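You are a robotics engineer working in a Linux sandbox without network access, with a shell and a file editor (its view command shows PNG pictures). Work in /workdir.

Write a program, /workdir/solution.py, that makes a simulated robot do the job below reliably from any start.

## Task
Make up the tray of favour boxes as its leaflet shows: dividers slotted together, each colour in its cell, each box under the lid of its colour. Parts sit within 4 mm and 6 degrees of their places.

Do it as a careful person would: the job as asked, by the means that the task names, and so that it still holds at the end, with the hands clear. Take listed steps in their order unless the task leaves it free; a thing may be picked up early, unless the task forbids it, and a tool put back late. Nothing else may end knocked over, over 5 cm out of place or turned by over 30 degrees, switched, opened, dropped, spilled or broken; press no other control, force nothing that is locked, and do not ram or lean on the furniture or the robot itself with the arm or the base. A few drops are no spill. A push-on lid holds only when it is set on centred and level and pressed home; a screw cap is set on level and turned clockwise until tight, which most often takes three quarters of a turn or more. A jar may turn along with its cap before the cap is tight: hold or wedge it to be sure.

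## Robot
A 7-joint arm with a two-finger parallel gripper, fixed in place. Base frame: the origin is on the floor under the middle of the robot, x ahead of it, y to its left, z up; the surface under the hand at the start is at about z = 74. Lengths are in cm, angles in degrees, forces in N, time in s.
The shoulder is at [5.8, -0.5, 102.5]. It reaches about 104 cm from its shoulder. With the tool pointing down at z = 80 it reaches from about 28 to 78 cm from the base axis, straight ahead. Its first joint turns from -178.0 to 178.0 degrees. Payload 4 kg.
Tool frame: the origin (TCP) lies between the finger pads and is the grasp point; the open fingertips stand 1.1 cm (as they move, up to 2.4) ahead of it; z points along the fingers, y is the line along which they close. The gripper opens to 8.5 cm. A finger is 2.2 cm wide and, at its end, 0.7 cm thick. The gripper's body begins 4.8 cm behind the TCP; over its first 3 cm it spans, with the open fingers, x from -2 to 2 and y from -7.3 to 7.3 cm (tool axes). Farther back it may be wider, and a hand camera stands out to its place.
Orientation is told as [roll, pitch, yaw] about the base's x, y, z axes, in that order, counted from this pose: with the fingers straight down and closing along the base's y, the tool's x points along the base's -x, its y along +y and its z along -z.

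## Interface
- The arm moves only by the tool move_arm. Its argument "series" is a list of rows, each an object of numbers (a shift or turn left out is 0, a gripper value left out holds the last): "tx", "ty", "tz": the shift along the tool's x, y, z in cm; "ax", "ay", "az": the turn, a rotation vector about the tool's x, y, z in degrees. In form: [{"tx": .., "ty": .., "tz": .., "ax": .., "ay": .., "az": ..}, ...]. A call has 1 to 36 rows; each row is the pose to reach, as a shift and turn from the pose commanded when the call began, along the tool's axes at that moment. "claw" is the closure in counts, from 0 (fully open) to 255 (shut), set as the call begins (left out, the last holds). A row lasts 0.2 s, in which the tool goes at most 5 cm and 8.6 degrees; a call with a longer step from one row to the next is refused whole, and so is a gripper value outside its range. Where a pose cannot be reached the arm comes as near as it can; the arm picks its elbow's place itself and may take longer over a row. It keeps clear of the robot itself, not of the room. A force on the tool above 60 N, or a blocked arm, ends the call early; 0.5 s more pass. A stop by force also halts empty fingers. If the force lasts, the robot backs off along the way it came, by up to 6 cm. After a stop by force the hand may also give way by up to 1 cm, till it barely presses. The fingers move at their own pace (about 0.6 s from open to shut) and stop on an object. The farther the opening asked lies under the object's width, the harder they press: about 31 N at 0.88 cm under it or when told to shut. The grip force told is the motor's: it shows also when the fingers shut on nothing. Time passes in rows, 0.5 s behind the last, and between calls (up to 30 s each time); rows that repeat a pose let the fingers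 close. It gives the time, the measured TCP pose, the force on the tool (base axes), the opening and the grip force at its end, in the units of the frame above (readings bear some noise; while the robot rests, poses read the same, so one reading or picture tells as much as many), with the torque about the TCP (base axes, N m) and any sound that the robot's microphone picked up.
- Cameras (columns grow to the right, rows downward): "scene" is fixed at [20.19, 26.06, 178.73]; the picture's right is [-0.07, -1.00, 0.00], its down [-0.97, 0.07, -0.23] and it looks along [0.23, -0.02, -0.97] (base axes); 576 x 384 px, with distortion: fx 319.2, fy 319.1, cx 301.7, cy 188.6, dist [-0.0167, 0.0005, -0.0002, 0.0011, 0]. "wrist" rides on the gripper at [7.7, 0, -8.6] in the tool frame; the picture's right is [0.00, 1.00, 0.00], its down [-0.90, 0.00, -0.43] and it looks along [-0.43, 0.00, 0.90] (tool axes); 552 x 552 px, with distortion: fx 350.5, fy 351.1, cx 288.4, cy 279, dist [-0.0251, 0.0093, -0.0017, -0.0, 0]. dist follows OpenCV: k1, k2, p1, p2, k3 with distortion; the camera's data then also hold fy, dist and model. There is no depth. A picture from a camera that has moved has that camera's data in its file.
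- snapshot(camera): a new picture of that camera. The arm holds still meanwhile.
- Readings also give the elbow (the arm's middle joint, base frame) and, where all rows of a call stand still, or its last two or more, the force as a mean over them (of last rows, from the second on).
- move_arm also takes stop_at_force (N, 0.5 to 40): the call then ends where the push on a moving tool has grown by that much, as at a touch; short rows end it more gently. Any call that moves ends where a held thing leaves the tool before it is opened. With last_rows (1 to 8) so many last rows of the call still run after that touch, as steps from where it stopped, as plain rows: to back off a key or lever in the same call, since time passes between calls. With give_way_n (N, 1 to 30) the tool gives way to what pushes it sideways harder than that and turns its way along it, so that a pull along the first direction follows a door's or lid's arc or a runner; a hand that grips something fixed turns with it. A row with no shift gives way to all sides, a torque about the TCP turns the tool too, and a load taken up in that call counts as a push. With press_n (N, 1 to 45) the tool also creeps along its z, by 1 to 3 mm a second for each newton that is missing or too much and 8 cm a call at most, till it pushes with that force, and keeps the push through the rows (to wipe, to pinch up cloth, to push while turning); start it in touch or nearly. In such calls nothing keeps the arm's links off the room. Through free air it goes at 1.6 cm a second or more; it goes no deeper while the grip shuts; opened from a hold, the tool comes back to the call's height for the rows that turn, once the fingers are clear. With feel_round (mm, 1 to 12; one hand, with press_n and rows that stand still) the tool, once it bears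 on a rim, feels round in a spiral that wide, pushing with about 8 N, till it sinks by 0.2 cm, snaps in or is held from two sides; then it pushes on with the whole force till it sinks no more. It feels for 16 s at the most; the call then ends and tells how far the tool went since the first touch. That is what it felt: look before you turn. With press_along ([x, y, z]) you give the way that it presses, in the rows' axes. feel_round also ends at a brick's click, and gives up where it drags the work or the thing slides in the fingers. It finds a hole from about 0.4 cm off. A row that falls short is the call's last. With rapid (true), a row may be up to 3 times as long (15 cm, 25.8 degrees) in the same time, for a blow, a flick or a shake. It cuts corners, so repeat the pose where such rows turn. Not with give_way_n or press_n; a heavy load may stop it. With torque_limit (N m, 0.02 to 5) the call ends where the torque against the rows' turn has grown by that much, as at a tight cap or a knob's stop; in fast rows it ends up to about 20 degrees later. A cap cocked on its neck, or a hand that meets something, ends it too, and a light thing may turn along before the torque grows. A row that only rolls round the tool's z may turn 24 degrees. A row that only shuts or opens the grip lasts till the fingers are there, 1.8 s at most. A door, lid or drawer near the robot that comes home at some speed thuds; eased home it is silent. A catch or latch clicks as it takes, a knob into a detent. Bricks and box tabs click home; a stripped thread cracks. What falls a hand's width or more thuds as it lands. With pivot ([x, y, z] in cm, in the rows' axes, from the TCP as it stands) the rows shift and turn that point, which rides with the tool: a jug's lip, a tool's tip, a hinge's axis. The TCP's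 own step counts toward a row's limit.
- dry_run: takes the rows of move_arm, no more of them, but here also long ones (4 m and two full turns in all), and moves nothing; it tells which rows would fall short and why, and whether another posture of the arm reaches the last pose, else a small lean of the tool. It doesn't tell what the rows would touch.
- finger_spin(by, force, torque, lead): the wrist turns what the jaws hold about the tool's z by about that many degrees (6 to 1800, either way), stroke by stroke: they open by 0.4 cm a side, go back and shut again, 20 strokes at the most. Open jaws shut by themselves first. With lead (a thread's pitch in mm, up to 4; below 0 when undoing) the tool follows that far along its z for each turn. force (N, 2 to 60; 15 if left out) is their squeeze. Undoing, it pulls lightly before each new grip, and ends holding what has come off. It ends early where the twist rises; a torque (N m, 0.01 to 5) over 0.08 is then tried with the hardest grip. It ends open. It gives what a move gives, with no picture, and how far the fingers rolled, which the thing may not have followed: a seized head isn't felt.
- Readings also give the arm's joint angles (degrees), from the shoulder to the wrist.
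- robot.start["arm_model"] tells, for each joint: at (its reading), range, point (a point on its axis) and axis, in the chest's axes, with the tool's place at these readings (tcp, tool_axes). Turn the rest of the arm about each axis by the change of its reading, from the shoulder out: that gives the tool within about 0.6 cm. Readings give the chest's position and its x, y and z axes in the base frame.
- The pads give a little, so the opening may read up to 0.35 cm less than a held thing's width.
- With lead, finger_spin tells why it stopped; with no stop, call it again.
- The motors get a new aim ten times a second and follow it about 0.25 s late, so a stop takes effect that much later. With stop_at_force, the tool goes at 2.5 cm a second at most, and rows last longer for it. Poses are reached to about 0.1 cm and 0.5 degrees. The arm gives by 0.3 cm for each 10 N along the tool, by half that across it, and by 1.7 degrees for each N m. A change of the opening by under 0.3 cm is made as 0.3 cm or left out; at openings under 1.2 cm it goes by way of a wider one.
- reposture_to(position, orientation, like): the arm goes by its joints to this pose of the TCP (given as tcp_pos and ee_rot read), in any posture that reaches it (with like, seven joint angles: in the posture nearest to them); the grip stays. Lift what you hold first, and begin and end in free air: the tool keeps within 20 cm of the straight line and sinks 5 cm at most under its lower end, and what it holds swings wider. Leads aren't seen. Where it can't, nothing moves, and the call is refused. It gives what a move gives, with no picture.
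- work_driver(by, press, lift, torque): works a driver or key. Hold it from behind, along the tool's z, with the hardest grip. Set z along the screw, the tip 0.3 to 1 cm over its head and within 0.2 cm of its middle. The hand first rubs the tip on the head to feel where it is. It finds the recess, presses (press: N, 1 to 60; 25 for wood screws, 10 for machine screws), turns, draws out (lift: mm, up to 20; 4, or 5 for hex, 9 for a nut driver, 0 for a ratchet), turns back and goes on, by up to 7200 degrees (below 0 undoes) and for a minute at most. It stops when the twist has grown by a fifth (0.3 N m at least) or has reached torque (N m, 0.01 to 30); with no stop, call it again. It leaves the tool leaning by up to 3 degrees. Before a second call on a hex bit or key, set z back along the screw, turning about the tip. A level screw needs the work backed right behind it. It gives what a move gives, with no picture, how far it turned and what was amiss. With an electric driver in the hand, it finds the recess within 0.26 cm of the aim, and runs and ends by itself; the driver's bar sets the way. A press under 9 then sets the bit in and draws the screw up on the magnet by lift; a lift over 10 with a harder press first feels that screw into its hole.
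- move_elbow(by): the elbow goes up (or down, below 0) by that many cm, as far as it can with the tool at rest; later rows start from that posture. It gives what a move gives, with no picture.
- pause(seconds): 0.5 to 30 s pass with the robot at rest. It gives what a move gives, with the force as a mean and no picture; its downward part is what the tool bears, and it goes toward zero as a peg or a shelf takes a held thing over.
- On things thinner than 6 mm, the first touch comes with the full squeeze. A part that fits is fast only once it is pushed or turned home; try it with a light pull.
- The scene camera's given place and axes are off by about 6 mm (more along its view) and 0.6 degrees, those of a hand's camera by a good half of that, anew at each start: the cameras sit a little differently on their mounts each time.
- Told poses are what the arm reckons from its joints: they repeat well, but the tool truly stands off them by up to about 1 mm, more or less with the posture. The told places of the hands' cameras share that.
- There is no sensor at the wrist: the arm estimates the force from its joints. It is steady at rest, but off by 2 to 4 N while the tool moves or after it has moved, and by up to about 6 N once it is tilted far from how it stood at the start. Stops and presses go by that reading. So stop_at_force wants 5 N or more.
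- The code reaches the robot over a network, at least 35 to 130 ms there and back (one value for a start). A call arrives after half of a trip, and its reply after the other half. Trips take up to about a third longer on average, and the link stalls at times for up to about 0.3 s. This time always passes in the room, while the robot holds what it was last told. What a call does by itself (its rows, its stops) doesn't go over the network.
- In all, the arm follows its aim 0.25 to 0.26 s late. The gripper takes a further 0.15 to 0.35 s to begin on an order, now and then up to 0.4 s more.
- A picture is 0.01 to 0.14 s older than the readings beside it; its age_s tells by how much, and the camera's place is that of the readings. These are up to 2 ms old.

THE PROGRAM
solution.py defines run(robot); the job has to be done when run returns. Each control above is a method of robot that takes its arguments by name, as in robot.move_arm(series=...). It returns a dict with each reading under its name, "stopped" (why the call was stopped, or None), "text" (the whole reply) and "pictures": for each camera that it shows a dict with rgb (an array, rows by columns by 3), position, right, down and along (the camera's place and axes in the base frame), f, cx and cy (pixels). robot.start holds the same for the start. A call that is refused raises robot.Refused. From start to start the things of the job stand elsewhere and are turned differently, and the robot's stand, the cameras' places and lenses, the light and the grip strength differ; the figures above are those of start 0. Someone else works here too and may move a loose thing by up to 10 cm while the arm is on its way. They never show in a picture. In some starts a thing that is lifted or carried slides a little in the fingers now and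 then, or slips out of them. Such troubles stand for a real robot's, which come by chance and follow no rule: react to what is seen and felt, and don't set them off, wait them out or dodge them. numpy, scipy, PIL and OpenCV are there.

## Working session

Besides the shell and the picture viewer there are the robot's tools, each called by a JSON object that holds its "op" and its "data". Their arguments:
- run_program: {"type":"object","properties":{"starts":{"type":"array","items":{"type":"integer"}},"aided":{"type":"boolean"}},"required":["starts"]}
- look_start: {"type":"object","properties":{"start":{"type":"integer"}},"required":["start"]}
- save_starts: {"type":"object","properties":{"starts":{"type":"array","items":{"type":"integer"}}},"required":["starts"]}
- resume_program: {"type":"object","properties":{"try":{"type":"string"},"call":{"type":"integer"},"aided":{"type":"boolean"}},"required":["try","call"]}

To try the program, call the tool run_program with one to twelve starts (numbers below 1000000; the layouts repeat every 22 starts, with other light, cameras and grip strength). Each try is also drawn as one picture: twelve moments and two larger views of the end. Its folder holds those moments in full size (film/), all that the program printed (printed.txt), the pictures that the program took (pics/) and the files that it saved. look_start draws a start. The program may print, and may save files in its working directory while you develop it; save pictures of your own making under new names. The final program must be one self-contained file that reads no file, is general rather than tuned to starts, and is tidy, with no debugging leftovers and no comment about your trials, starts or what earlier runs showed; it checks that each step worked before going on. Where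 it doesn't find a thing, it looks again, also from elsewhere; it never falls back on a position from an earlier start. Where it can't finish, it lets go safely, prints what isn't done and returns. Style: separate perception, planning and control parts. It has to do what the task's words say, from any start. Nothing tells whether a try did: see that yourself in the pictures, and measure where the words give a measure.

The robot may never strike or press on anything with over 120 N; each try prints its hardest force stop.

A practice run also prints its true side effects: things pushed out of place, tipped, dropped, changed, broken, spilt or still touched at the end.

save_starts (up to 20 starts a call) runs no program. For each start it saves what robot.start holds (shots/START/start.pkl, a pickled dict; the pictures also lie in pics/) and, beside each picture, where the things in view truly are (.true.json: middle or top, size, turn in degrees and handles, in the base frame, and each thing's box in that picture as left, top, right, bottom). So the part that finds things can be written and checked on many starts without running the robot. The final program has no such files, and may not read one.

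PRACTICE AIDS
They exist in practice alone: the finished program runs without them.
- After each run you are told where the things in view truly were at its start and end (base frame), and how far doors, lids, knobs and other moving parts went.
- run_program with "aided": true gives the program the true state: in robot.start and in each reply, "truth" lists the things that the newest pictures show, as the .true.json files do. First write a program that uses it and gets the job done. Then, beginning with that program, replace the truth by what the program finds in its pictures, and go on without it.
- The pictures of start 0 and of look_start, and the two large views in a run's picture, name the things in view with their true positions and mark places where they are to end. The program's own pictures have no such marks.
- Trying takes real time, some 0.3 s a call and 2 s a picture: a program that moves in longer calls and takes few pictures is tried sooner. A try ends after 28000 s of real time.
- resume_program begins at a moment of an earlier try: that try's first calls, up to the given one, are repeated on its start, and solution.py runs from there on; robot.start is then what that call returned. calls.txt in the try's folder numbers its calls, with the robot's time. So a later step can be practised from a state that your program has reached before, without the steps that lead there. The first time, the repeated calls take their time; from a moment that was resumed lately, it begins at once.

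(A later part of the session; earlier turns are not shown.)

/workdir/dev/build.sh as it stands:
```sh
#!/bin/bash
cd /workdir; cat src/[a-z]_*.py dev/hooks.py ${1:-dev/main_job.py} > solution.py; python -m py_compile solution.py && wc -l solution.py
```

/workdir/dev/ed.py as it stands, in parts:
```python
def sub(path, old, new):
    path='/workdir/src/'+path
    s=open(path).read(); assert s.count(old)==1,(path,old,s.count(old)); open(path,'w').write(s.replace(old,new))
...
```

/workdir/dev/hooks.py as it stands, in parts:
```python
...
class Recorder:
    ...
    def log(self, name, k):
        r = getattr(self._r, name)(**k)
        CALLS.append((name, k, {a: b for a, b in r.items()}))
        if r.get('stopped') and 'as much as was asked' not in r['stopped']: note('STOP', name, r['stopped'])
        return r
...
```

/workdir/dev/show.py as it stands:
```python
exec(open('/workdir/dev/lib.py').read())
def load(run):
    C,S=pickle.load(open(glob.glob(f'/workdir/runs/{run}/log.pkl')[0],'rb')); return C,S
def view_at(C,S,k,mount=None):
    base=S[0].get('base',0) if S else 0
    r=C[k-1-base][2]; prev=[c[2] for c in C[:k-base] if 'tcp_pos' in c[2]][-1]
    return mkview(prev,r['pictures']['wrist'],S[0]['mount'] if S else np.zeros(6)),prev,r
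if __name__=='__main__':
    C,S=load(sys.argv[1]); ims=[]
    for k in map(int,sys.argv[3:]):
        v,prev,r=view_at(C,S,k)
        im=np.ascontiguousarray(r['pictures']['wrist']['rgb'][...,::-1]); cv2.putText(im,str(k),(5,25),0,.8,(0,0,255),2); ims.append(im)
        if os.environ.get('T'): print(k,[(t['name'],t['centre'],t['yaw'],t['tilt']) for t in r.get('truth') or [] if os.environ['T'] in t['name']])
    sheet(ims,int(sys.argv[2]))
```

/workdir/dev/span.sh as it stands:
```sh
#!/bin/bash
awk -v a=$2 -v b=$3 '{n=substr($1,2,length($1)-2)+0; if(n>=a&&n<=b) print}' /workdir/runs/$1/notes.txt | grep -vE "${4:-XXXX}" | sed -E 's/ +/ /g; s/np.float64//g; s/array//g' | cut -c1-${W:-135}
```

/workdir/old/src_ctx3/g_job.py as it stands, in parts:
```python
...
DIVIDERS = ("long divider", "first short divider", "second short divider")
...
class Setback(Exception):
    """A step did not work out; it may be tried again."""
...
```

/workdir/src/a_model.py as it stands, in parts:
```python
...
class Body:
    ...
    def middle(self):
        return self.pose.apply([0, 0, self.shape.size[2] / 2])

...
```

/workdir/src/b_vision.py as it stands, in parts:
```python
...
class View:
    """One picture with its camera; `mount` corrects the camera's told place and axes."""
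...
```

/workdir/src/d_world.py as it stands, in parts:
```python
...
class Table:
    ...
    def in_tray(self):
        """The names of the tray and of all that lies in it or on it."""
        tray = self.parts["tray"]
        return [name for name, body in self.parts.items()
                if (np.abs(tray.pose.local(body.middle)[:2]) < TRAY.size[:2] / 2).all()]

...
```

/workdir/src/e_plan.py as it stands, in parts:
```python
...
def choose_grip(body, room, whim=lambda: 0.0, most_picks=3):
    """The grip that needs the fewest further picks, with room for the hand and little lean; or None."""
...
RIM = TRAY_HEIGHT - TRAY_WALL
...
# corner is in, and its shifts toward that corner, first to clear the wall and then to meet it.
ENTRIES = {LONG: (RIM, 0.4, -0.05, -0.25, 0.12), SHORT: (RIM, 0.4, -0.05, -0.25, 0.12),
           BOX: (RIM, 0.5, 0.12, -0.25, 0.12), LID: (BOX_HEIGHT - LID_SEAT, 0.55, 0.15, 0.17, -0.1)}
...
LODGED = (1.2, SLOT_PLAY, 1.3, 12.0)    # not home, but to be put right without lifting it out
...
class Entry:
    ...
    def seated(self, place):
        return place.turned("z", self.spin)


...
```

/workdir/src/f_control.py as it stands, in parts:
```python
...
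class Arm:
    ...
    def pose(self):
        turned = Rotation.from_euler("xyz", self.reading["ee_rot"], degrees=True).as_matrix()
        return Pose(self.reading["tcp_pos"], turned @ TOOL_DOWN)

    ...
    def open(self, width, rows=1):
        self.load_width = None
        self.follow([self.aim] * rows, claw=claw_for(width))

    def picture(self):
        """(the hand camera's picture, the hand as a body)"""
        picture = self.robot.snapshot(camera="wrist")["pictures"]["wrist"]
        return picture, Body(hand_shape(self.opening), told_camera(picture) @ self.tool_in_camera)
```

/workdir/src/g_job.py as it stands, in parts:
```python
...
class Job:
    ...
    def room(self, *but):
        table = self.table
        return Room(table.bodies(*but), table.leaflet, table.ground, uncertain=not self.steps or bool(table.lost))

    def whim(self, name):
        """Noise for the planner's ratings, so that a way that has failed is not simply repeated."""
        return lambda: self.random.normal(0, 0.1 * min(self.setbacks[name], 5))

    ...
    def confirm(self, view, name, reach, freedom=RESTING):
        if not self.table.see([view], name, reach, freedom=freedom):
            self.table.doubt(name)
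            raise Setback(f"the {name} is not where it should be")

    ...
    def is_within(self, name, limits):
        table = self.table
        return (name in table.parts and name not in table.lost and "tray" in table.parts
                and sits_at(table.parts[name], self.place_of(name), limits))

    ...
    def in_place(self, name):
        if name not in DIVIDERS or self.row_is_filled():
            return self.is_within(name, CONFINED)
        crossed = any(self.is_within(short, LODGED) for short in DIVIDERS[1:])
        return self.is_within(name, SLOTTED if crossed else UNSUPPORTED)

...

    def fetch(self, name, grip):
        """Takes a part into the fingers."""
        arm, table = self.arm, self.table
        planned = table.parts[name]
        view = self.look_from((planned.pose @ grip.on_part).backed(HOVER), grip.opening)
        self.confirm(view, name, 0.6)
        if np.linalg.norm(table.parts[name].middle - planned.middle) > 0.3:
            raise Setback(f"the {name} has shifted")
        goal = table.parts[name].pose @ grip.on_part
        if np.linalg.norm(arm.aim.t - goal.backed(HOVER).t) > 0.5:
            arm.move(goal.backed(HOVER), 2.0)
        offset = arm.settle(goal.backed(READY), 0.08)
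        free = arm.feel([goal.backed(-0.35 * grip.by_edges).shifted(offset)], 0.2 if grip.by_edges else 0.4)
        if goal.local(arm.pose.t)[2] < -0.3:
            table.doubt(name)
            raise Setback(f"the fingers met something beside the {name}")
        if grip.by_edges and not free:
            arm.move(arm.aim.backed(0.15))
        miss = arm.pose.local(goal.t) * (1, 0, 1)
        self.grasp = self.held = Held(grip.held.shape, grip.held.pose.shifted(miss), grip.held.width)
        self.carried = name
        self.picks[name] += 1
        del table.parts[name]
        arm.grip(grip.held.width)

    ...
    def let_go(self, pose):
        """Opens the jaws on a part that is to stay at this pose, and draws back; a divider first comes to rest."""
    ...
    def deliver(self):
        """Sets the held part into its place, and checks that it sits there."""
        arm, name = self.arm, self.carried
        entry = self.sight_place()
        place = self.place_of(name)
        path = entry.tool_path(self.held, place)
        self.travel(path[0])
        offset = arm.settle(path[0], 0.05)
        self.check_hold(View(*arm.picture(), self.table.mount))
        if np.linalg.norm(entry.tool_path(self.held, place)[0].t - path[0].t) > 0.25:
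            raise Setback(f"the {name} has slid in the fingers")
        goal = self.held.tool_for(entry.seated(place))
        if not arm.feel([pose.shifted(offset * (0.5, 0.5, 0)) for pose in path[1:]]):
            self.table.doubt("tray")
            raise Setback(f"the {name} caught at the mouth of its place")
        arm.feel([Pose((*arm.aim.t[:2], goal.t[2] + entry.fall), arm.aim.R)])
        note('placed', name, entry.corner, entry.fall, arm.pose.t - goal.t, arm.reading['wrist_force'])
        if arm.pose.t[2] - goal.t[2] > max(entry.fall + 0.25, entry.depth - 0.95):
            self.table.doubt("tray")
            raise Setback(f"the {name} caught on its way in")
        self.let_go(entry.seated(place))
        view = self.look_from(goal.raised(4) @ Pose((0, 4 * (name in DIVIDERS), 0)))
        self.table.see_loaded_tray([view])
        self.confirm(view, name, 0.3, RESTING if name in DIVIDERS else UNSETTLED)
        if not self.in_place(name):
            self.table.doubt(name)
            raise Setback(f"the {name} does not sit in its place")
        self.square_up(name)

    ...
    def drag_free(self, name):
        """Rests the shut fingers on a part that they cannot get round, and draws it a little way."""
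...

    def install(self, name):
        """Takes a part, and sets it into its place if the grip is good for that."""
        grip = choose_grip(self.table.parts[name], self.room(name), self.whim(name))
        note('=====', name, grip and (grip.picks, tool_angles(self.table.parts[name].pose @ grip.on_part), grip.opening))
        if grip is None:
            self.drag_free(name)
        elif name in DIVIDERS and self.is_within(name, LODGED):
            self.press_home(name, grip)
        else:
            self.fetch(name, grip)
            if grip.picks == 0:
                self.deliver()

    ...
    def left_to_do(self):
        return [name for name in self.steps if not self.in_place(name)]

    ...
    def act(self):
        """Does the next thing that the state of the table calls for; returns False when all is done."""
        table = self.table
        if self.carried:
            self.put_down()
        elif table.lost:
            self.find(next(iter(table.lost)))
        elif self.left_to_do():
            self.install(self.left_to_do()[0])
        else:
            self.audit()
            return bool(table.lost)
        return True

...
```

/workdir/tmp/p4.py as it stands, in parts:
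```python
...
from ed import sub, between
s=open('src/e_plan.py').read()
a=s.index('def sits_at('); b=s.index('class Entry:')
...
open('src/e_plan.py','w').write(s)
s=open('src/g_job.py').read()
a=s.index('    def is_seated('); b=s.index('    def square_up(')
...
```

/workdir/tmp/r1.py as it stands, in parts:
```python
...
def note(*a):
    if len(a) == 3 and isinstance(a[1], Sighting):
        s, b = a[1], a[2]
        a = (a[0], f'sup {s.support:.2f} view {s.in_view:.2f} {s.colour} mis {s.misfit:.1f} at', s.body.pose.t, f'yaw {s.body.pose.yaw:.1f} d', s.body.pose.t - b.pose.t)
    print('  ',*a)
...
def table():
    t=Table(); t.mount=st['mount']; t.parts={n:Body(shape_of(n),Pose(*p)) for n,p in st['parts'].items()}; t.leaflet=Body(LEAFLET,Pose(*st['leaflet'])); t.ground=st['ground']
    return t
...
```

View /workdir/tmp/m1.png

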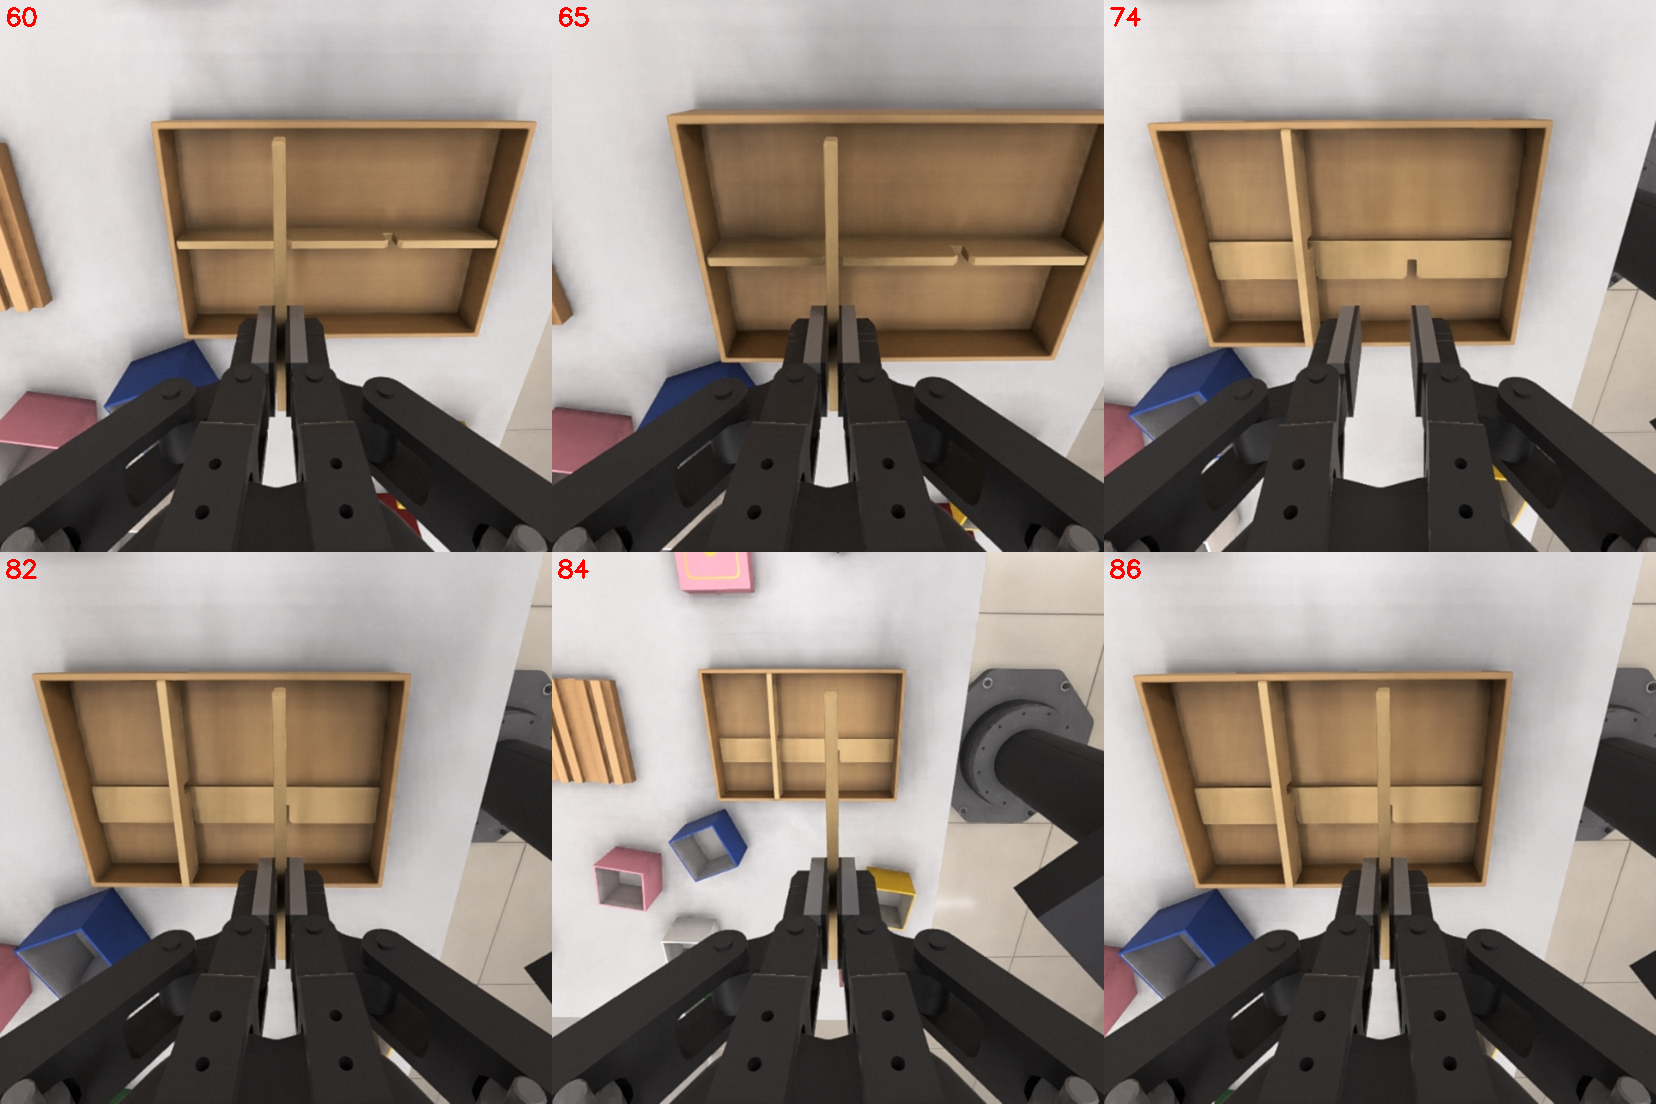

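```bash
cd /workdir && T=divider python3 dev/show.py 035_start202 3 49 60 65 74 | cut -c1-400; python3 - <<'E'
import pickle
C,S=pickle.load(open('/workdir/runs/035_start202/log.pkl','rb'))
for k in range(60,70):
    n,a,r=C[k-1]
    print(k,n,{x:y for x,y in a.items() if x!='series'},len(a.get('series',[])),r.get('tcp_pos'),r.get('ee_rot'),r.get('wrist_force'),(r.get('stopped') or '')[:40], [ (t['name'],t['centre'],t['tilt']) for t in r.get('truth') or [] if 'divider' in t['name']] if k in (60,65,66,67) else '')
print([ {k:round(v,2) for k,v in row.items()} for row in C[65][1]['series']])
E
```

```text
49 [('long slotted divider', [49.8, 25.3, 75.4], 45.0, 0), ('short slotted divider', [62.8, 38.1, 76.1], -47.0, 0), ('short slotted divider', [65.6, 40.7, 76.1], -47.0, 0)]
60 [('long slotted divider', [49.8, 25.3, 75.4], 45.0, 0), ('short slotted divider', [51.7, 27.3, 80.9], -45.0, 0), ('short slotted divider', [65.6, 40.7, 76.1], -47.0, 0)]
65 [('long slotted divider', [49.8, 25.3, 75.4], 45.0, 0), ('short slotted divider', [51.6, 27.4, 78.2], -45.0, 4), ('short slotted divider', [65.6, 40.7, 76.1], -47.0, 0)]
74 [('long slotted divider', [48.9, 26.3, 74.5], 45.0, 90), ('short slotted divider', [51.7, 27.3, 75.8], -45.0, 3), ('short slotted divider', [65.6, 40.7, 76.1], -47.0, 0)]
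60 snapshot {'camera': 'wrist'} 0 None None None  [('long slotted divider', [49.8, 25.3, 75.4], 0), ('short slotted divider', [51.7, 27.3, 80.9], 0), ('short slotted divider', [65.6, 40.7, 76.1], 0)]
61 move_arm {} 1 [50.37, 28.63, 83.63] [-0.1, -4.3, 135.1] [-1.1, -0.2, 0.8]  
62 move_arm {} 2 [50.4, 28.58, 80.46] [-0.1, -4.2, 135.1] [-1.1, -0.2, 0.2]  
63 move_arm {} 1 [50.23, 28.54, 80.46] [-0.1, -4.2, 135.1] [-1.3, -1.8, 0.9]  
64 move_arm {} 1 [50.35, 28.57, 80.48] [-0.1, -4.2, 135.1] [-0.5, -2.7, 0.8]  
65 snapshot {'camera': 'wrist'} 0 None None None  [('long slotted divider', [49.8, 25.3, 75.4], 0), ('short slotted divider', [51.6, 27.4, 78.2], 4), ('short slotted divider', [65.6, 40.7, 76.1], 0)]
66 move_arm {'stop_at_force': 5.0} 16 [50.33, 28.63, 78.96] [0.0, 0.0, 135.0] [-0.9, 0.1, 1.2]  [('long slotted divider', [48.9, 26.3, 74.5], 90), ('short slotted divider', [51.7, 27.3, 76.8], 0), ('short slotted divider', [65.6, 40.7, 76.1], 0)]
67 move_arm {'stop_at_force': 5.0} 12 [50.34, 28.6, 77.97] [0.0, 0.0, 135.0] [-0.1, -0.9, 2.7] stopped in row 11: the force on the tool [('long slotted divider', [48.9, 26.3, 74.5], 90), ('short slotted divider', [51.7, 27.3, 75.8], 0), ('short slotted divider', [65.6, 40.7, 76.1], 0)]
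68 move_arm {'stop_at_force': 5.0} 4 [50.35, 28.6, 77.97] [0.0, 0.0, 135.0] [-0.5, 0.5, 2.4] stopped in row 4: the force on the tool  
69 move_arm {'claw': 231} 5 [50.36, 28.61, 77.97] [0.0, 0.0, 135.0] [-0.3, 0.5, 1.9]  
[{'tx': 0.01, 'ty': 0.0, 'tz': 0.13, 'ax': 0.0, 'ay': 0.0, 'az': -0.0}, {'tx': 0.02, 'ty': 0.0, 'tz': 0.27, 'ax': 0.0, 'ay': 0.0, 'az': -0.0}, {'tx': 0.03, 'ty': 0.0, 'tz': 0.4, 'ax': 0.0, 'ay': 0.0, 'az': -0.0}, {'tx': 0.04, 'ty': 0.0, 'tz': 0.53, 'ax': 0.0, 'ay': 0.0, 'az': -0.0}, {'tx': 0.05, 'ty': 0.0, 'tz': 0.66, 'ax': 0.0, 'ay': 0.0, 'az': -0.0}, {'tx': 0.07, 'ty': 0.0, 'tz': 0.8, 'ax': 0.0, 'ay': 0.0, 'az': -0.0}, {'tx': 0.19, 'ty': 0.0, 'tz': 0.79, 'ax': 0.0, 'ay': 0.0, 'az': -0.0}, {'tx': 0.31, 'ty': 0.0, 'tz': 0.78, 'ax': 0.0, 'ay': 0.0, 'az': -0.0}, {'tx': 0.43, 'ty': 0.0, 'tz': 0.77, 'ax': 0.0, 'ay': 0.0, 'az': -0.0}, {'tx': 0.39, 'ty': 0.0, 'tz': 0.89, 'ax': 0.0, 'ay': 0.88, 'az': 0.0}, {'tx': 0.35, 'ty': 0.0, 'tz': 1.01, 'ax': 0.0, 'ay': 1.77, 'az': 0.0}, {'tx': 0.31, 'ty': 0.0, 'tz': 1.13, 'ax': 0.0, 'ay': 2.65, 'az': 0.0}, {'tx': 0.27, 'ty': 0.0, 'tz': 1.25, 'ax': 0.01, 'ay': 3.54, 'az': 0.0}, {'tx': 0.22, 'ty': 0.0, 'tz': 1.37, 'ax': 0.01, 'ay': 4.42, 'az': 0.0}, {'tx': 0.17, 'ty': 0.0, 'tz': 1.42, 'ax': 0.01, 'ay': 4.42, 'az': 0.0}, {'tx': 0.11, 'ty': 0.0, 'tz': 1.48, 'ax': 0.01, 'ay': 4.42, 'az': 0.0}]
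```

```bash
cd /workdir && python3 - <<'E'
import glob,re,numpy as np
rows=[]
for f in sorted(glob.glob('runs/0[2-3][0-9]_*/notes.txt')):
    L=open(f).read().split('\n')
    for i,l in enumerate(L):
        if '] placed' in l:
            name=l.split('placed ')[1].split(' [')[0]
            j=i
            while j>0 and 'in hand sup' not in L[j]: j-=1
            if 'feel True' not in L[j+1]: continue
            z0=float(re.findall(r'\[([^\]]*)\]',L[j])[1].split()[2])
            e=[float(x) for x in re.findall(r'\[([^\]]*)\]',L[j+1])[1].split()]
            rows.append((name.split()[-1] if 'divider' not in name else name.split()[-2],z0,e[2],np.hypot(*e[:2])))
for k in ('long','short','box','lid'):
    a=np.array([r[1:] for r in rows if r[0]==k])
    print(k,len(a),'z0',np.median(a[:,0]).round(2),a[:,0].std().round(3),'end z',a[:,1].mean().round(3),a[:,1].std().round(3),a[:,1].min(),'corr',np.corrcoef(a[:,0],a[:,1])[0,1].round(2),'slope',np.polyfit(a[:,0],a[:,1],1)[0].round(2),'lat',np.percentile(a[:,2],[50,90,100]).round(2))
E
grep -n "def divider_shape" -A22 src/a_model.py; cat dev/resume.py | head -30
```

```text
long 37 z0 77.25 0.043 end z 0.012 0.044 -0.09 corr 0.47 slope 0.48 lat [0.05 0.08 0.16]
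short 66 z0 77.25 0.053 end z 0.01 0.056 -0.18 corr 0.47 slope 0.49 lat [0.06 0.11 0.16]
box 174 z0 77.36 0.057 end z 0.011 0.055 -0.14 corr 0.59 slope 0.57 lat [0.06 0.11 0.17]
lid 121 z0 79.15 0.065 end z -0.014 0.057 -0.12 corr 0.72 slope 0.62 lat [0.06 0.1  0.17]
210:def divider_shape(length, slots, slots_up):
211-    half, y, top = length / 2, DIVIDER_THICKNESS / 2, DIVIDER_HEIGHT
212-    mouth, back = (top, 0.0) if slots_up else (0.0, top)
213-    cuts = [-half] + [x + s * SLOT_WIDTH / 2 for x in slots for s in (-1, 1)] + [half]
214-    blocks = [block(-half, half, -y, y, back, top / 2)]
215-    blocks += [block(a, b, -y, y, top / 2, mouth) for a, b in zip(cuts[::2], cuts[1::2])]
216-    lips = [-half] + [x + s * SLOT_MOUTH / 2 for x in slots for s in (-1, 1)] + [half]
217-    along = {back: [((-half, s * y, back), (half, s * y, back)) for s in (-1, 1)],
218-             mouth: [((a, s * y, mouth), (b, s * y, mouth))
219-                     for a, b in zip(lips[::2], lips[1::2]) for s in (-1, 1)]}
220-    ends = {z: [((x, -y, z), (x, y, z)) for x in (-half, half)] for z in (0.0, top)}
221-    slot_lips = [((x, -y, mouth), (x, y, mouth)) for x in lips[1:-1]]
222-    slot_sides = [((x, s * y, top / 2), (x, s * y, 0.8 * mouth + 0.1 * top)) for x in cuts[1:-1] for s in (-1, 1)]
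223-    slot_ends = [((a, s * y, top / 2), (b, s * y, top / 2)) for a, b in zip(cuts[1::2], cuts[2::2]) for s in (-1, 1)]
224-    edges = [(along[top] + ends[top], 1.0),
225-             (along[0.0] + ends[0.0] + slot_lips + slot_sides + slot_ends + uprights(length, 2 * y, 0, top), SIDE_EDGE)]
226-    spots = [x for x in np.linspace(0.6 - half, half - 0.6, 14) if min(abs(x - np.array(slots))) > 0.6]
227-    probes = {"paint": [(x, 0, top) for x in spots] + [(x, s * y, 1.5) for x in spots for s in (-1, 1)]}
228-    return Shape((length, 2 * y, top), blocks, edges, probes)
229-
230-
231-def rack_shape():
232-    rails = [(k * RACK_PITCH + s * 0.25, k * RACK_PITCH + s) for k in (-1, 0, 1) for s in (-1, 1)]
import pickle,sys,base64,subprocess
run,call=sys.argv[1],int(sys.argv[2]); extra=sys.argv[3] if len(sys.argv)>3 else 'None'
C,S=pickle.load(open(f'/workdir/runs/{run}/log.pkl','rb'))
s=[s for s in S if s['call']<=call][-1]; print('resume at call',s['call'],'lost',list(s['lost']),'carried',s['carried'])
open('/workdir/dev/main_resume.py','w').write(f'''
def run(robot):
    global BASE
    import base64
    BASE = {s['call']}
    dev_run(robot, None, pickle.loads(base64.b64decode({base64.b64encode(pickle.dumps(s))!r})), {extra})
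''')
subprocess.run(['/workdir/dev/build.sh','dev/main_resume.py'])
```

```bash
cd /workdir && cat dev/ed.py && python3 - <<'E'
exec(open('/workdir/dev/ed.py').read())
sub('e_plan.py','SHORT: (RIM, 0.4, -0.05, -0.25, 0.12),','SHORT: (RIM, 0.65, 0.25, -0.25, 0.12),')
sub('g_job.py','''            raise Setback(f"the {name} caught on its way in")
        self.let_go(entry.seated(place))
''','''            raise Setback(f"the {name} caught on its way in")
        if name in DIVIDERS[1:] and arm.pose.t[2] - goal.t[2] > entry.fall + 0.25:
            self.confirm(View(*arm.picture(), self.table.mount), DIVIDERS[0], 0.25)
        self.let_go(entry.seated(place))
''')
sub('g_job.py','''    def install(self, name):
''','''    def jumble(self):
        """The dividers in the tray, topmost first, if they have to come out before the long one can go in."""
        inside = [name for name in DIVIDERS if name in self.table.in_tray()]
        slotted = all(self.is_within(name, LODGED) for name in (DIVIDERS[0], *inside))
        if slotted or self.in_place(DIVIDERS[0]) or set(inside) <= {DIVIDERS[0]}:
            return []
        return sorted(inside, key=lambda name: -self.table.parts[name].middle[2])

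    def take_out(self, names):
        """Takes the first of the parts that the fingers can get round."""
        for name in names:
            grip = self.plan_grip(name)
            if grip:
                self.fetch(name, grip)
                return
        self.drag_free(names[0])

    def install(self, name):
''')
sub('g_job.py','''        grip = choose_grip(self.table.parts[name], self.room(name), self.whim(name))
        note(''','''        grip = self.plan_grip(name)
        note(''')
sub('g_job.py','''    def fetch(self, name, grip):
''','''    def plan_grip(self, name):
        return choose_grip(self.table.parts[name], self.room(name), self.whim(name))

    def fetch(self, name, grip):
''')
sub('g_job.py','''        elif self.left_to_do():
            self.install(''','''        elif self.jumble():
            self.take_out(self.jumble())
        elif self.left_to_do():
            self.install(''')
E
grep -n "jumble" src/g_job.py
```

```text
def sub(path, old, new):
    path='/workdir/src/'+path
    s=open(path).read(); assert s.count(old)==1,(path,old,s.count(old)); open(path,'w').write(s.replace(old,new))
def between(path, a, b, new):
    path='/workdir/src/'+path
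    s=open(path).read(); i=s.index(a); j=s.index(b,i) if b else len(s); open(path,'w').write(s[:i]+new+s[j:])
352:    def jumble(self):
404:        elif self.jumble():
405:            self.take_out(self.jumble())
```

```bash
cd /workdir && python3 dev/resume.py 035_start202 74 "lambda job: all(map(job.in_place, DIVIDERS + BOXES[:1]))"; head -3 runs/035_start202/calls.txt; sed -n 74,76p runs/035_start202/calls.txt | cut -c1-150
```

```text
2453 solution.py
resume at call 74 lost [] carried None
1 1.3 s move_arm
2 6.0 s move_arm
3 6.2 s snapshot
74 168.3 s snapshot
75 171.8 s move_arm
76 171.9 s snapshot
```

{"op": "resume_program", "data": {"try": "035_start202", "call": 74, "aided": true}}

```text
start 202: the program ran to its end; ended at 928 s after 330 calls; force stops 0; side effects: none; picture: runs/036_start202/film.png
truly, at the start (base frame, cm): brown favour tray middle [49.9, 25.4, 75.2], turned -135.0 degrees; long slotted divider middle [68.4, 43.3, 76.1], turned -47.0 degrees; short slotted divider middle [62.8, 38.1, 76.1], turned -47.0 degrees; short slotted divider middle [65.6, 40.7, 76.1], turned -47.0 degrees; red favour box middle [28.0, 39.6, 76.0], turned 47.0 degrees; red favour box lid middle [74.5, 10.8, 74.8], turned -119.0 degrees; yellow favour box middle [32.4, 31.6, 76.0], turned -55.0 degrees; yellow favour box lid middle [89.8, 16.9, 74.8], turned -126.0 degrees; green favour box middle [36.4, 57.7, 76.0], turned 33.0 degrees; green favour box lid middle [69.3, -4.8, 74.8], turned 26.0 degrees; pink favour box middle [53.0, 48.9, 76.0], turned -146.0 degrees; pink favour box lid middle [63.9, 20.3, 74.8], turned 136.0 degrees; blue favour box middle [49.4, 39.6, 76.0], turned 157.0 degrees; blue favour box lid middle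 [59.2, 10.7, 74.8], turned 75.0 degrees; white favour box middle [43.0, 51.9, 76.0], turned 44.0 degrees; white favour box lid middle [87.9, 2.6, 74.8], turned -64.0 degrees
truly, at the end (base frame, cm): brown favour tray middle [49.9, 25.4, 75.2], turned -135.0 degrees; long slotted divider middle [49.9, 25.4, 75.4], turned 45.0 degrees; short slotted divider middle [51.8, 27.3, 75.4], turned 135.0 degrees; short slotted divider middle [47.9, 23.5, 75.4], turned 136.0 degrees; red favour box middle [55.6, 27.2, 76.3], turned 45.0 degrees; red favour box lid middle [74.5, 10.8, 74.8], turned -119.0 degrees; yellow favour box middle [32.3, 31.6, 76.0], turned -55.0 degrees; yellow favour box lid middle [89.8, 16.9, 74.8], turned -126.0 degrees; green favour box middle [36.4, 57.7, 76.0], turned 33.0 degrees; green favour box lid middle [69.3, -4.8, 74.8], turned 26.0 degrees; pink favour box middle [53.0, 49.0, 76.0], turned -145.0 degrees; pink favour box lid middle [63.9, 20.3, 74.8], turned 136.0 degrees; blue favour box middle [49.4, 39.7, 76.0], turned 157.0 degrees; blue favour box lid middle [59.2, 10.7, 74.8], turned 75.0 degrees; white favour box middle [43.0, 51.9, 76.0], turned 44.0 degrees; white favour box lid middle [87.9, 2.6, 74.8], turned -64.0 degrees
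FAILED Unfinished('dev stop') {'second short divider': 1, 'long divider': 11}
```

```bash
cd /workdir && W=150 dev/span.sh 036_start202 74 420 'settle| sup |feel|slots|loaded|\] fallen 0' | head -90
```

```text
[75] posture [39.1, 24.3, 12.2, 69.5, -5.0, 86.7, -72.6] [ 47.49 25.73 108. ]
[75] ===== second short divider (0, ([133.21, 0. , -2. ]), 1.7)
[80] gripped 0.41 18.9
[87] SETBACK second short divider the long divider is not where it should be
[107] seated long divider 0.37 [ 0.18 -0.3 -0.01] -0.03
[107] seated first short divider 0.56 [-0.07 -0.13 0.01] 0.99
[107] fallen long divider 0.72 [48.82 26.35 74.53] 93.18
[112] gripped 0.41 19.7
[121] ===== long divider (2, ([-134.77, -0.17, 3.18]), 3.0)
[129] gripped 2.19 17.4
[136] ===== long divider (1, ([-144.87, -0. , 55. ]), (3.52))
[139] SETBACK long divider the long divider is not where it should be
[149] seated long divider 0.21 [ 0.51 -0.57 0. ] 13.07
[149] fallen long divider 0.75 [29.59 35.6 74.31] 97.51
[149] ===== long divider (2, ([-144.95, -1.1 , 0.49]), 3.0)
[152] SETBACK long divider the long divider is not where it should be
[161] seated long divider 0.33 [ 0.87 -0.54 -0. ] -13.14
[161] fallen long divider 0.81 [29.58 35.61 74.26] 97.07
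[161] ===== long divider None
[168] SETBACK long divider the arm cannot hold the pose
[168] ===== long divider None
[173] SETBACK long divider the arm cannot hold the pose
[173] ===== long divider None
[176] SETBACK long divider the long divider is not where it should be
[185] seated long divider 0.29 [ 0.76 -0.53 -0. ] -11.25
[185] fallen long divider 0.8 [29.59 35.61 74.25] 95.98
[185] ===== long divider (2, ([-145.15, -0. , -0.01]), 3.0)
[193] gripped 2.19 17.9
[201] ===== long divider (1, ([-133.34, 0.01, -55.01]), (3.52))
[204] SETBACK long divider the long divider is not where it should be
[214] seated long divider 0.27 [ 0.56 -0.53 0. ] 14.74
[214] fallen long divider 0.78 [29.4 38.58 74.29] 98.34
[214] ===== long divider None
[222] SETBACK long divider the long divider had to be worked free
[232] seated long divider 0.26 [ 0.51 -0.24 0. ] 15.9
[232] fallen long divider 0.82 [30.01 38.63 74.28] 97.36
[232] ===== long divider None
[241] SETBACK long divider the long divider had to be worked free
[250] seated long divider 0.24 [ 0.54 -0.51 0. ] 15.45
[250] fallen long divider 0.83 [31.22 38.64 74.25] 96.72
[250] ===== long divider None
[257] SETBACK long divider the long divider had to be worked free
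[267] seated long divider 0.31 [ 1.03 -0.57 0. ] 13.05
[267] fallen long divider 0.82 [30.5 37.97 74.35] 98.83
[267] ===== long divider (2, ([-133.34, -0.09, -0.83]), 3.0)
[275] gripped 2.19 17.7
[283] ===== long divider (1, ([-145.97, 0. , -60. ]), (3.2))
[289] gripped 0.41 19.3
[299] ===== long divider (0, ([-120., -0., -4.]), 1.7)
[306] gripped 0.41 19.3
[307] STOP move_arm stopped in row 5: the held thing left the tool; the commanded pose is now the measured one
[307] SETBACK long divider the jaws are empty
[317] seated long divider 0.31 [ 1.28 -0.59 0. ] -7.94
[317] fallen long divider 0.86 [41.77 42.96 75.06] 0.14
[317] ===== long divider (0, ([-119.81, -0. , 12. ]), (1.91))
[324] gripped 0.41 19.3
[332] STOP move_arm stopped in row 15: the held thing left the tool; the commanded pose is now the measured one
[332] SETBACK long divider the jaws are empty
[342] seated long divider 0.9 [-0.01 -0.09 0.02] -0.55
[342] ===== first short divider (0, ([-119.69, -0. , 0. ]), 1.7)
[349] gripped 0.41 19.7
[357] placed first short divider [-1. 0. 0.] 0.0 [0.02 0.11 0.02] [0.0, 0.3, 2.3]
[363] ===== second short divider (0, ([74.95, 0. , -0.02]), 1.7)
[369] gripped 0.41 19.4
[379] placed second short divider [-1. 0. 0.] 0.0 [-0.04 0.08 0.01] [-2.0, 0.3, 0.3]
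[385] ===== red box (0, ([-129.03, 0. , -0.01]), (6.1))
[391] gripped 4.75 5.4
[399] placed red box [-1. -1. 0.] 0.0 [-0.08 -0. 0.01] [-0.7, -0.2, 0.7]
[403] Traceback (most recent call last):
```

```bash
cd /workdir && W=170 dev/span.sh 036_start202 121 140 'settle|slots|loaded' | cut -c1-150| head -30; T='long' python3 dev/show.py 036_start202 3 131 139 141 143 152 204 2>&1 | cut -c1-200
```

```text
[121] ===== long divider (2, ([-134.77, -0.17, 3.18]), 3.0)
[124] long divider sup 0.93 view 0.59 brown mis 0.6 at [49.59 25.53 74.59] yaw 45.3 d [-0.01 -0.05 -0. ] r [-0. 0. 0.09]
[127] feel False [0.01 0.01 0.23] [0.5, 0.5, 2.4]
[128] feel second [0.01 0.01 0.22] [-0.1, -0.2, 4.8]
[129] gripped 2.19 17.4
[132] in hand sup 0.90 view 0.35 brown mis 0.5 at [31.6 32.56 80.2 ] yaw 35.1 d [ 0.05 0.05 -0.01] r [-0.02 0.04 0.11]
[134] feel True [ 0.02 0.03 -0.02] [0.0, -1.0, 2.3]
[136] ===== long divider (1, ([-144.87, -0. , 55. ]), (3.52))
[139] long divider sup 0.21 view 0.68 brown mis 2.9 at [32.25 31.95 78.2 ] yaw 36.5 d [ 0.66 -0.59 0. ] r [-0. 0. 1.38]
[139] SETBACK long divider the long divider is not where it should be
Traceback (most recent call last):
  File "/workdir/dev/show.py", line 11, in <module>
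    v,prev,r=view_at(C,S,k)
             ~~~~~~~^^^^^^^
  File "/workdir/dev/show.py", line 7, in view_at
    return mkview(prev,r['pictures']['wrist'],S[0]['mount'] if S else np.zeros(6)),prev,r
                       ~~~~~~~~~~~~~^^^^^^^^^
KeyError: 'wrist'
```

```bash
cd /workdir && python3 - <<'E'
import pickle
C,S=pickle.load(open('/workdir/runs/036_start202/log.pkl','rb'))
for k in list(range(130,145))+list(range(194,206))+list(range(276,286)):
    n,a,r=C[k-75]
    print(k,n[:4],{x:y for x,y in a.items() if x!='series'},r.get('tcp_pos'),r.get('grip_width'), [ (t['centre'],t['yaw'],t['tilt']) for t in r.get('truth') or [] if 'long' in t['name']], [ (t['centre'],t['yaw']) for t in r.get('truth') or [] if t['name'] in ('yellow favour box',)])
E
```

```text
130 move {} [53.41, 31.02, 82.46] 2.19 [([49.0, 26.2, 80.2], 45.0, 90)] [([32.4, 31.6, 76.0], -55.0)]
131 move {} [36.44, 37.2, 82.36] 2.19 [([31.1, 33.4, 80.1], 35.0, 87)] [([32.4, 31.6, 76.0], -55.0)]
132 snap {'camera': 'wrist'} None None [([31.1, 33.4, 80.1], 35.0, 87)] [([32.4, 31.6, 76.0], -55.0)]
133 move {} [36.39, 37.16, 81.83] 2.19 [([31.1, 33.4, 79.6], 35.0, 87)] [([32.4, 31.6, 76.0], -55.0)]
134 move {'stop_at_force': 5.0} [36.34, 37.22, 79.77] 2.19 [([31.1, 33.5, 78.8], 34.0, 87)] [([32.3, 31.6, 76.0], -55.0)]
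135 move {'claw': 162} [36.34, 37.2, 79.74] 3.08 [([29.8, 35.5, 74.2], 35.0, 90)] [([32.3, 31.6, 76.0], -55.0)]
136 move {} [36.32, 37.16, 81.94] 3.08 [([29.8, 35.5, 74.2], 35.0, 90)] [([32.3, 31.6, 76.0], -55.0)]
137 move {} [36.32, 37.17, 82.31] 3.08 [([29.8, 35.5, 74.2], 35.0, 90)] [([32.3, 31.6, 76.0], -55.0)]
138 move {'claw': 149} [33.38, 41.61, 83.39] 3.48 [([29.8, 35.5, 74.2], 35.0, 90)] [([32.3, 31.6, 76.0], -55.0)]
139 snap {'camera': 'wrist'} None None [([29.8, 35.5, 74.2], 35.0, 90)] [([32.3, 31.6, 76.0], -55.0)]
140 move {} [33.34, 41.53, 87.89] 3.48 [([29.8, 35.5, 74.2], 35.0, 90)] [([32.3, 31.6, 76.0], -55.0)]
141 move {'claw': 0} [31.81, 35.61, 92.85] 8.53 [([29.8, 35.5, 74.2], 35.0, 90)] [([32.3, 31.6, 76.0], -55.0)]
142 move {'claw': 0} [31.09, 32.75, 93.96] 8.53 [([29.8, 35.5, 74.2], 35.0, 90)] [([32.3, 31.6, 76.0], -55.0)]
143 snap {'camera': 'wrist'} None None [([29.8, 35.5, 74.2], 35.0, 90)] [([32.3, 31.6, 76.0], -55.0)]
144 move {'claw': 0} [31.64, 33.47, 93.91] 8.53 [([29.8, 35.5, 74.2], 35.0, 90)] [([32.3, 31.6, 76.0], -55.0)]
194 move {} [36.52, 40.44, 82.38] 2.19 [([29.7, 35.6, 80.2], 35.0, 90)] [([32.3, 31.6, 76.0], -55.0)]
195 move {} [35.16, 44.59, 82.34] 2.19 [([29.5, 38.4, 80.2], 47.0, 90)] [([32.3, 31.6, 76.0], -55.0)]
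196 snap {'camera': 'wrist'} None None [([29.5, 38.4, 80.2], 47.0, 90)] [([32.3, 31.6, 76.0], -55.0)]
197 move {} [35.2, 44.63, 81.75] 2.19 [([29.5, 38.5, 79.6], 47.0, 90)] [([32.3, 31.6, 76.0], -55.0)]
198 move {} [35.33, 44.54, 81.79] 2.19 [([29.6, 38.4, 79.6], 47.0, 90)] [([32.3, 31.6, 76.0], -55.0)]
199 move {'stop_at_force': 5.0} [35.25, 44.56, 79.67] 2.19 [([29.5, 38.4, 77.5], 47.0, 90)] [([32.3, 31.6, 76.0], -55.0)]
200 move {'claw': 162} [35.24, 44.56, 79.67] 3.13 [([29.6, 38.5, 74.2], 47.0, 90)] [([32.3, 31.6, 76.0], -55.0)]
201 move {} [35.27, 44.59, 81.93] 3.13 [([29.6, 38.5, 74.2], 47.0, 90)] [([32.3, 31.6, 76.0], -55.0)]
202 move {} [35.19, 44.62, 82.3] 3.13 [([29.6, 38.5, 74.2], 47.0, 90)] [([32.3, 31.6, 76.0], -55.0)]
203 move {'claw': 149} [36.59, 38.06, 83.47] 3.51 [([29.6, 38.5, 74.2], 47.0, 90)] [([32.3, 31.6, 76.0], -55.0)]
204 snap {'camera': 'wrist'} None None [([29.6, 38.5, 74.2], 47.0, 90)] [([32.3, 31.6, 76.0], -55.0)]
205 move {} [36.56, 38.0, 87.98] 3.51 [([29.6, 38.5, 74.2], 47.0, 90)] [([32.3, 31.6, 76.0], -55.0)]
276 move {} [25.11, 32.18, 82.44] 2.19 [([30.6, 38.0, 80.2], 47.0, 90)] [([32.3, 31.6, 76.0], -55.0)]
277 move {} [47.24, 43.04, 82.6] 2.19 [([54.0, 47.2, 80.4], 35.0, 81)] [([32.3, 31.6, 76.0], -55.0)]
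278 snap {'camera': 'wrist'} None None [([54.0, 47.2, 80.4], 35.0, 81)] [([32.3, 31.6, 76.0], -55.0)]
279 move {} [47.21, 43.11, 81.8] 2.19 [([54.0, 47.2, 79.7], 34.0, 82)] [([32.3, 31.6, 76.0], -55.0)]
280 move {'stop_at_force': 5.0} [47.24, 43.17, 80.16] 2.19 [([54.0, 47.3, 78.6], 34.0, 78)] [([32.3, 31.6, 76.0], -55.0)]
281 move {'stop_at_force': 5.0} [47.25, 43.11, 80.19] 2.19 [([54.0, 47.2, 78.6], 34.0, 77)] [([32.3, 31.6, 76.0], -55.0)]
282 move {'claw': 162} [47.17, 43.07, 80.16] 3.13 [([54.0, 47.2, 78.2], 34.0, 90)] [([32.3, 31.6, 76.0], -55.0)]
283 move {} [47.0, 43.3, 82.29] 3.13 [([54.0, 47.2, 78.2], 34.0, 90)] [([32.3, 31.6, 76.0], -55.0)]
284 move {'claw': 159} [57.32, 42.17, 84.08] 3.13 [([54.0, 47.2, 78.2], 34.0, 90)] [([32.3, 31.6, 76.0], -55.0)]
285 snap {'camera': 'wrist'} None None [([54.0, 47.2, 78.2], 34.0, 90)] [([32.3, 31.6, 76.0], -55.0)]
```

```bash
cd /workdir && python3 dev/show.py 036_start202 3 132 139 143 152 204 286 2>&1 | tail -1 | cut -c1-200
```

```text
KeyError: 'wrist'
```

```bash
cd /workdir && python3 - <<'E'
import pickle
C,S=pickle.load(open('/workdir/runs/036_start202/log.pkl','rb'))
last=None
for k in range(75,400):
    n,a,r=C[k-75]
    cur=[ (t['centre'],t['yaw'],t['tilt']) for t in r.get('truth') or [] if t['name'] in ('red favour box',)]
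    if cur and cur!=last: print(k,n,r.get('tcp_pos'),cur); last=cur
for s in S:
    if 'red box' in s['parts']: print(s['call'],s['parts']['red box'][0].round(1),end='; ')
E
W=170 dev/span.sh 036_start202 161 176 'slots|loaded|box|lid|short|rack' | cut -c1-150| head -30; sed -i 's/base=S\[0\].get(.base.,0) if S else 0/base=S[0].get("base",0) if S else 0/' dev/show.py; python3 dev/show.py 036_start202 3 132 139 143 152 196 204 2>&1 | tail -1 | cut -c1-200
```

```text
75 move_arm [47.43, 25.72, 108.0] [([28.0, 39.6, 76.0], 47.0, 0)]
166 move_arm [28.89, 36.39, 80.17] [([28.0, 39.6, 75.9], 47.0, 0)]
167 move_arm [28.9, 36.4, 80.16] [([28.0, 39.7, 75.9], 47.0, 0)]
169 move_arm [28.67, 36.24, 82.35] [([28.0, 39.7, 76.0], 47.0, 0)]
173 move_arm [28.83, 36.29, 80.18] [([28.0, 39.8, 75.9], 47.0, 0)]
174 move_arm [28.75, 36.28, 82.34] [([28.1, 39.9, 76.0], 47.0, 0)]
187 move_arm [36.39, 40.41, 82.33] [([30.1, 44.8, 76.0], 47.0, 0)]
199 move_arm [35.25, 44.56, 79.67] [([30.0, 44.9, 76.0], 47.0, 0)]
200 move_arm [35.24, 44.56, 79.67] [([29.7, 45.1, 76.0], 51.0, 0)]
391 move_arm [29.48, 45.12, 79.17] [([29.6, 45.2, 76.0], 51.0, 0)]
392 move_arm [29.52, 45.09, 85.21] [([29.7, 45.1, 82.0], 51.0, 0)]
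393 move_arm [50.86, 22.91, 85.18] [([51.0, 22.9, 82.0], 45.0, 0)]
394 snapshot None [([51.0, 22.8, 82.0], 45.0, 0)]
395 move_arm [55.43, 27.73, 85.67] [([55.6, 27.2, 82.5], 45.0, 8)]
396 move_arm [55.53, 27.66, 82.51] [([55.7, 27.2, 79.4], 45.0, 8)]
397 snapshot None [([55.6, 27.2, 79.4], 45.0, 8)]
398 move_arm [55.48, 27.26, 81.16] [([55.6, 27.2, 78.0], 45.0, 0)]
399 move_arm [55.45, 27.26, 79.5] [([55.6, 27.2, 76.3], 45.0, 0)]
75 [27.7 39.6 74. ]; 87 [27.7 39.6 74. ]; 97 [27.7 39.6 74. ]; 107 [27.7 39.6 74. ]; 112 [27.7 39.6 74. ]; 121 [27.7 39.6 74. ]; 129 [27.7 39.6 74. ]; 136 [27.7 39.6 74. ]; 139 [27.7 39.6 74. ]; 149 [27.8 39.6 74. ]; 152 [27.8 39.6 74. ]; 161 [27.8 39.6 74. ]; 168 [27.8 39.6 74. ]; 173 [27.8 39.6 74. ]; 176 [27.8 39.6 74. ]; 185 [27.9 40.  74. ]; 193 [27.9 40.  74. ]; 201 [27.9 40.  74. ]; 204 [27.9 40.  74. ]; 214 [29.5 45.2 74. ]; 222 [29.5 45.2 74. ]; 232 [29.5 45.2 74. ]; 241 [29.5 45.2 74. ]; 250 [29.5 45.2 74. ]; 257 [29.5 45.2 74. ]; 267 [29.5 45.2 74. ]; 275 [29.5 45.2 74. ]; 283 [29.5 45.2 74. ]; 289 [29.5 45.2 74. ]; 299 [29.5 45.2 74. ]; 307 [29.5 45.2 74. ]; 317 [29.5 45.2 74. ]; 332 [29.5 45.2 74. ]; 342 [29.5 45.2 74. ]; 363 [29.5 45.2 74. ]; 385 [29.5 45.2 74. ]; 403 [55.5 27.3 74.3]; 403 [55.5 27.3 74.3]; [161] seated long divider 0.33 [ 0.87 -0.54 -0. ] -13.14
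[161] fallen 0.66 0.81
[161] fallen long divider 0.81 [29.58 35.61 74.26] 97.07
[161] ===== long divider None
[164] long divider sup 0.64 view 0.85 brown mis 0.4 at [29. 36.44 74.4 ] yaw 35.0 d [ 0.05 -0.06 -0. ] r [0. 0. 0.24]
[166] settle [-0.11 -0.04 -0. ] 0.73
[167] settle [-0.12 -0.05 -0. ] 0.73
[168] settle [-0.12 -0.06 -0. ] 0.86
[168] SETBACK long divider the arm cannot hold the pose
[168] ===== long divider None
[171] long divider sup 0.67 view 0.95 brown mis 0.4 at [28.98 36.56 74.4 ] yaw 34.6 d [-0.02 0.11 0. ] r [ 0. 0. -0.48]
[173] settle [0. 0. 0.] 0.83
[173] SETBACK long divider the arm cannot hold the pose
[173] ===== long divider None
[176] long divider sup 0.56 view 0.95 brown mis 0.4 at [28.96 36.55 74.39] yaw 34.8 d [-0.03 -0. -0. ] r [0. 0. 0.21]
[176] SETBACK long divider the long divider is not where it should be
```

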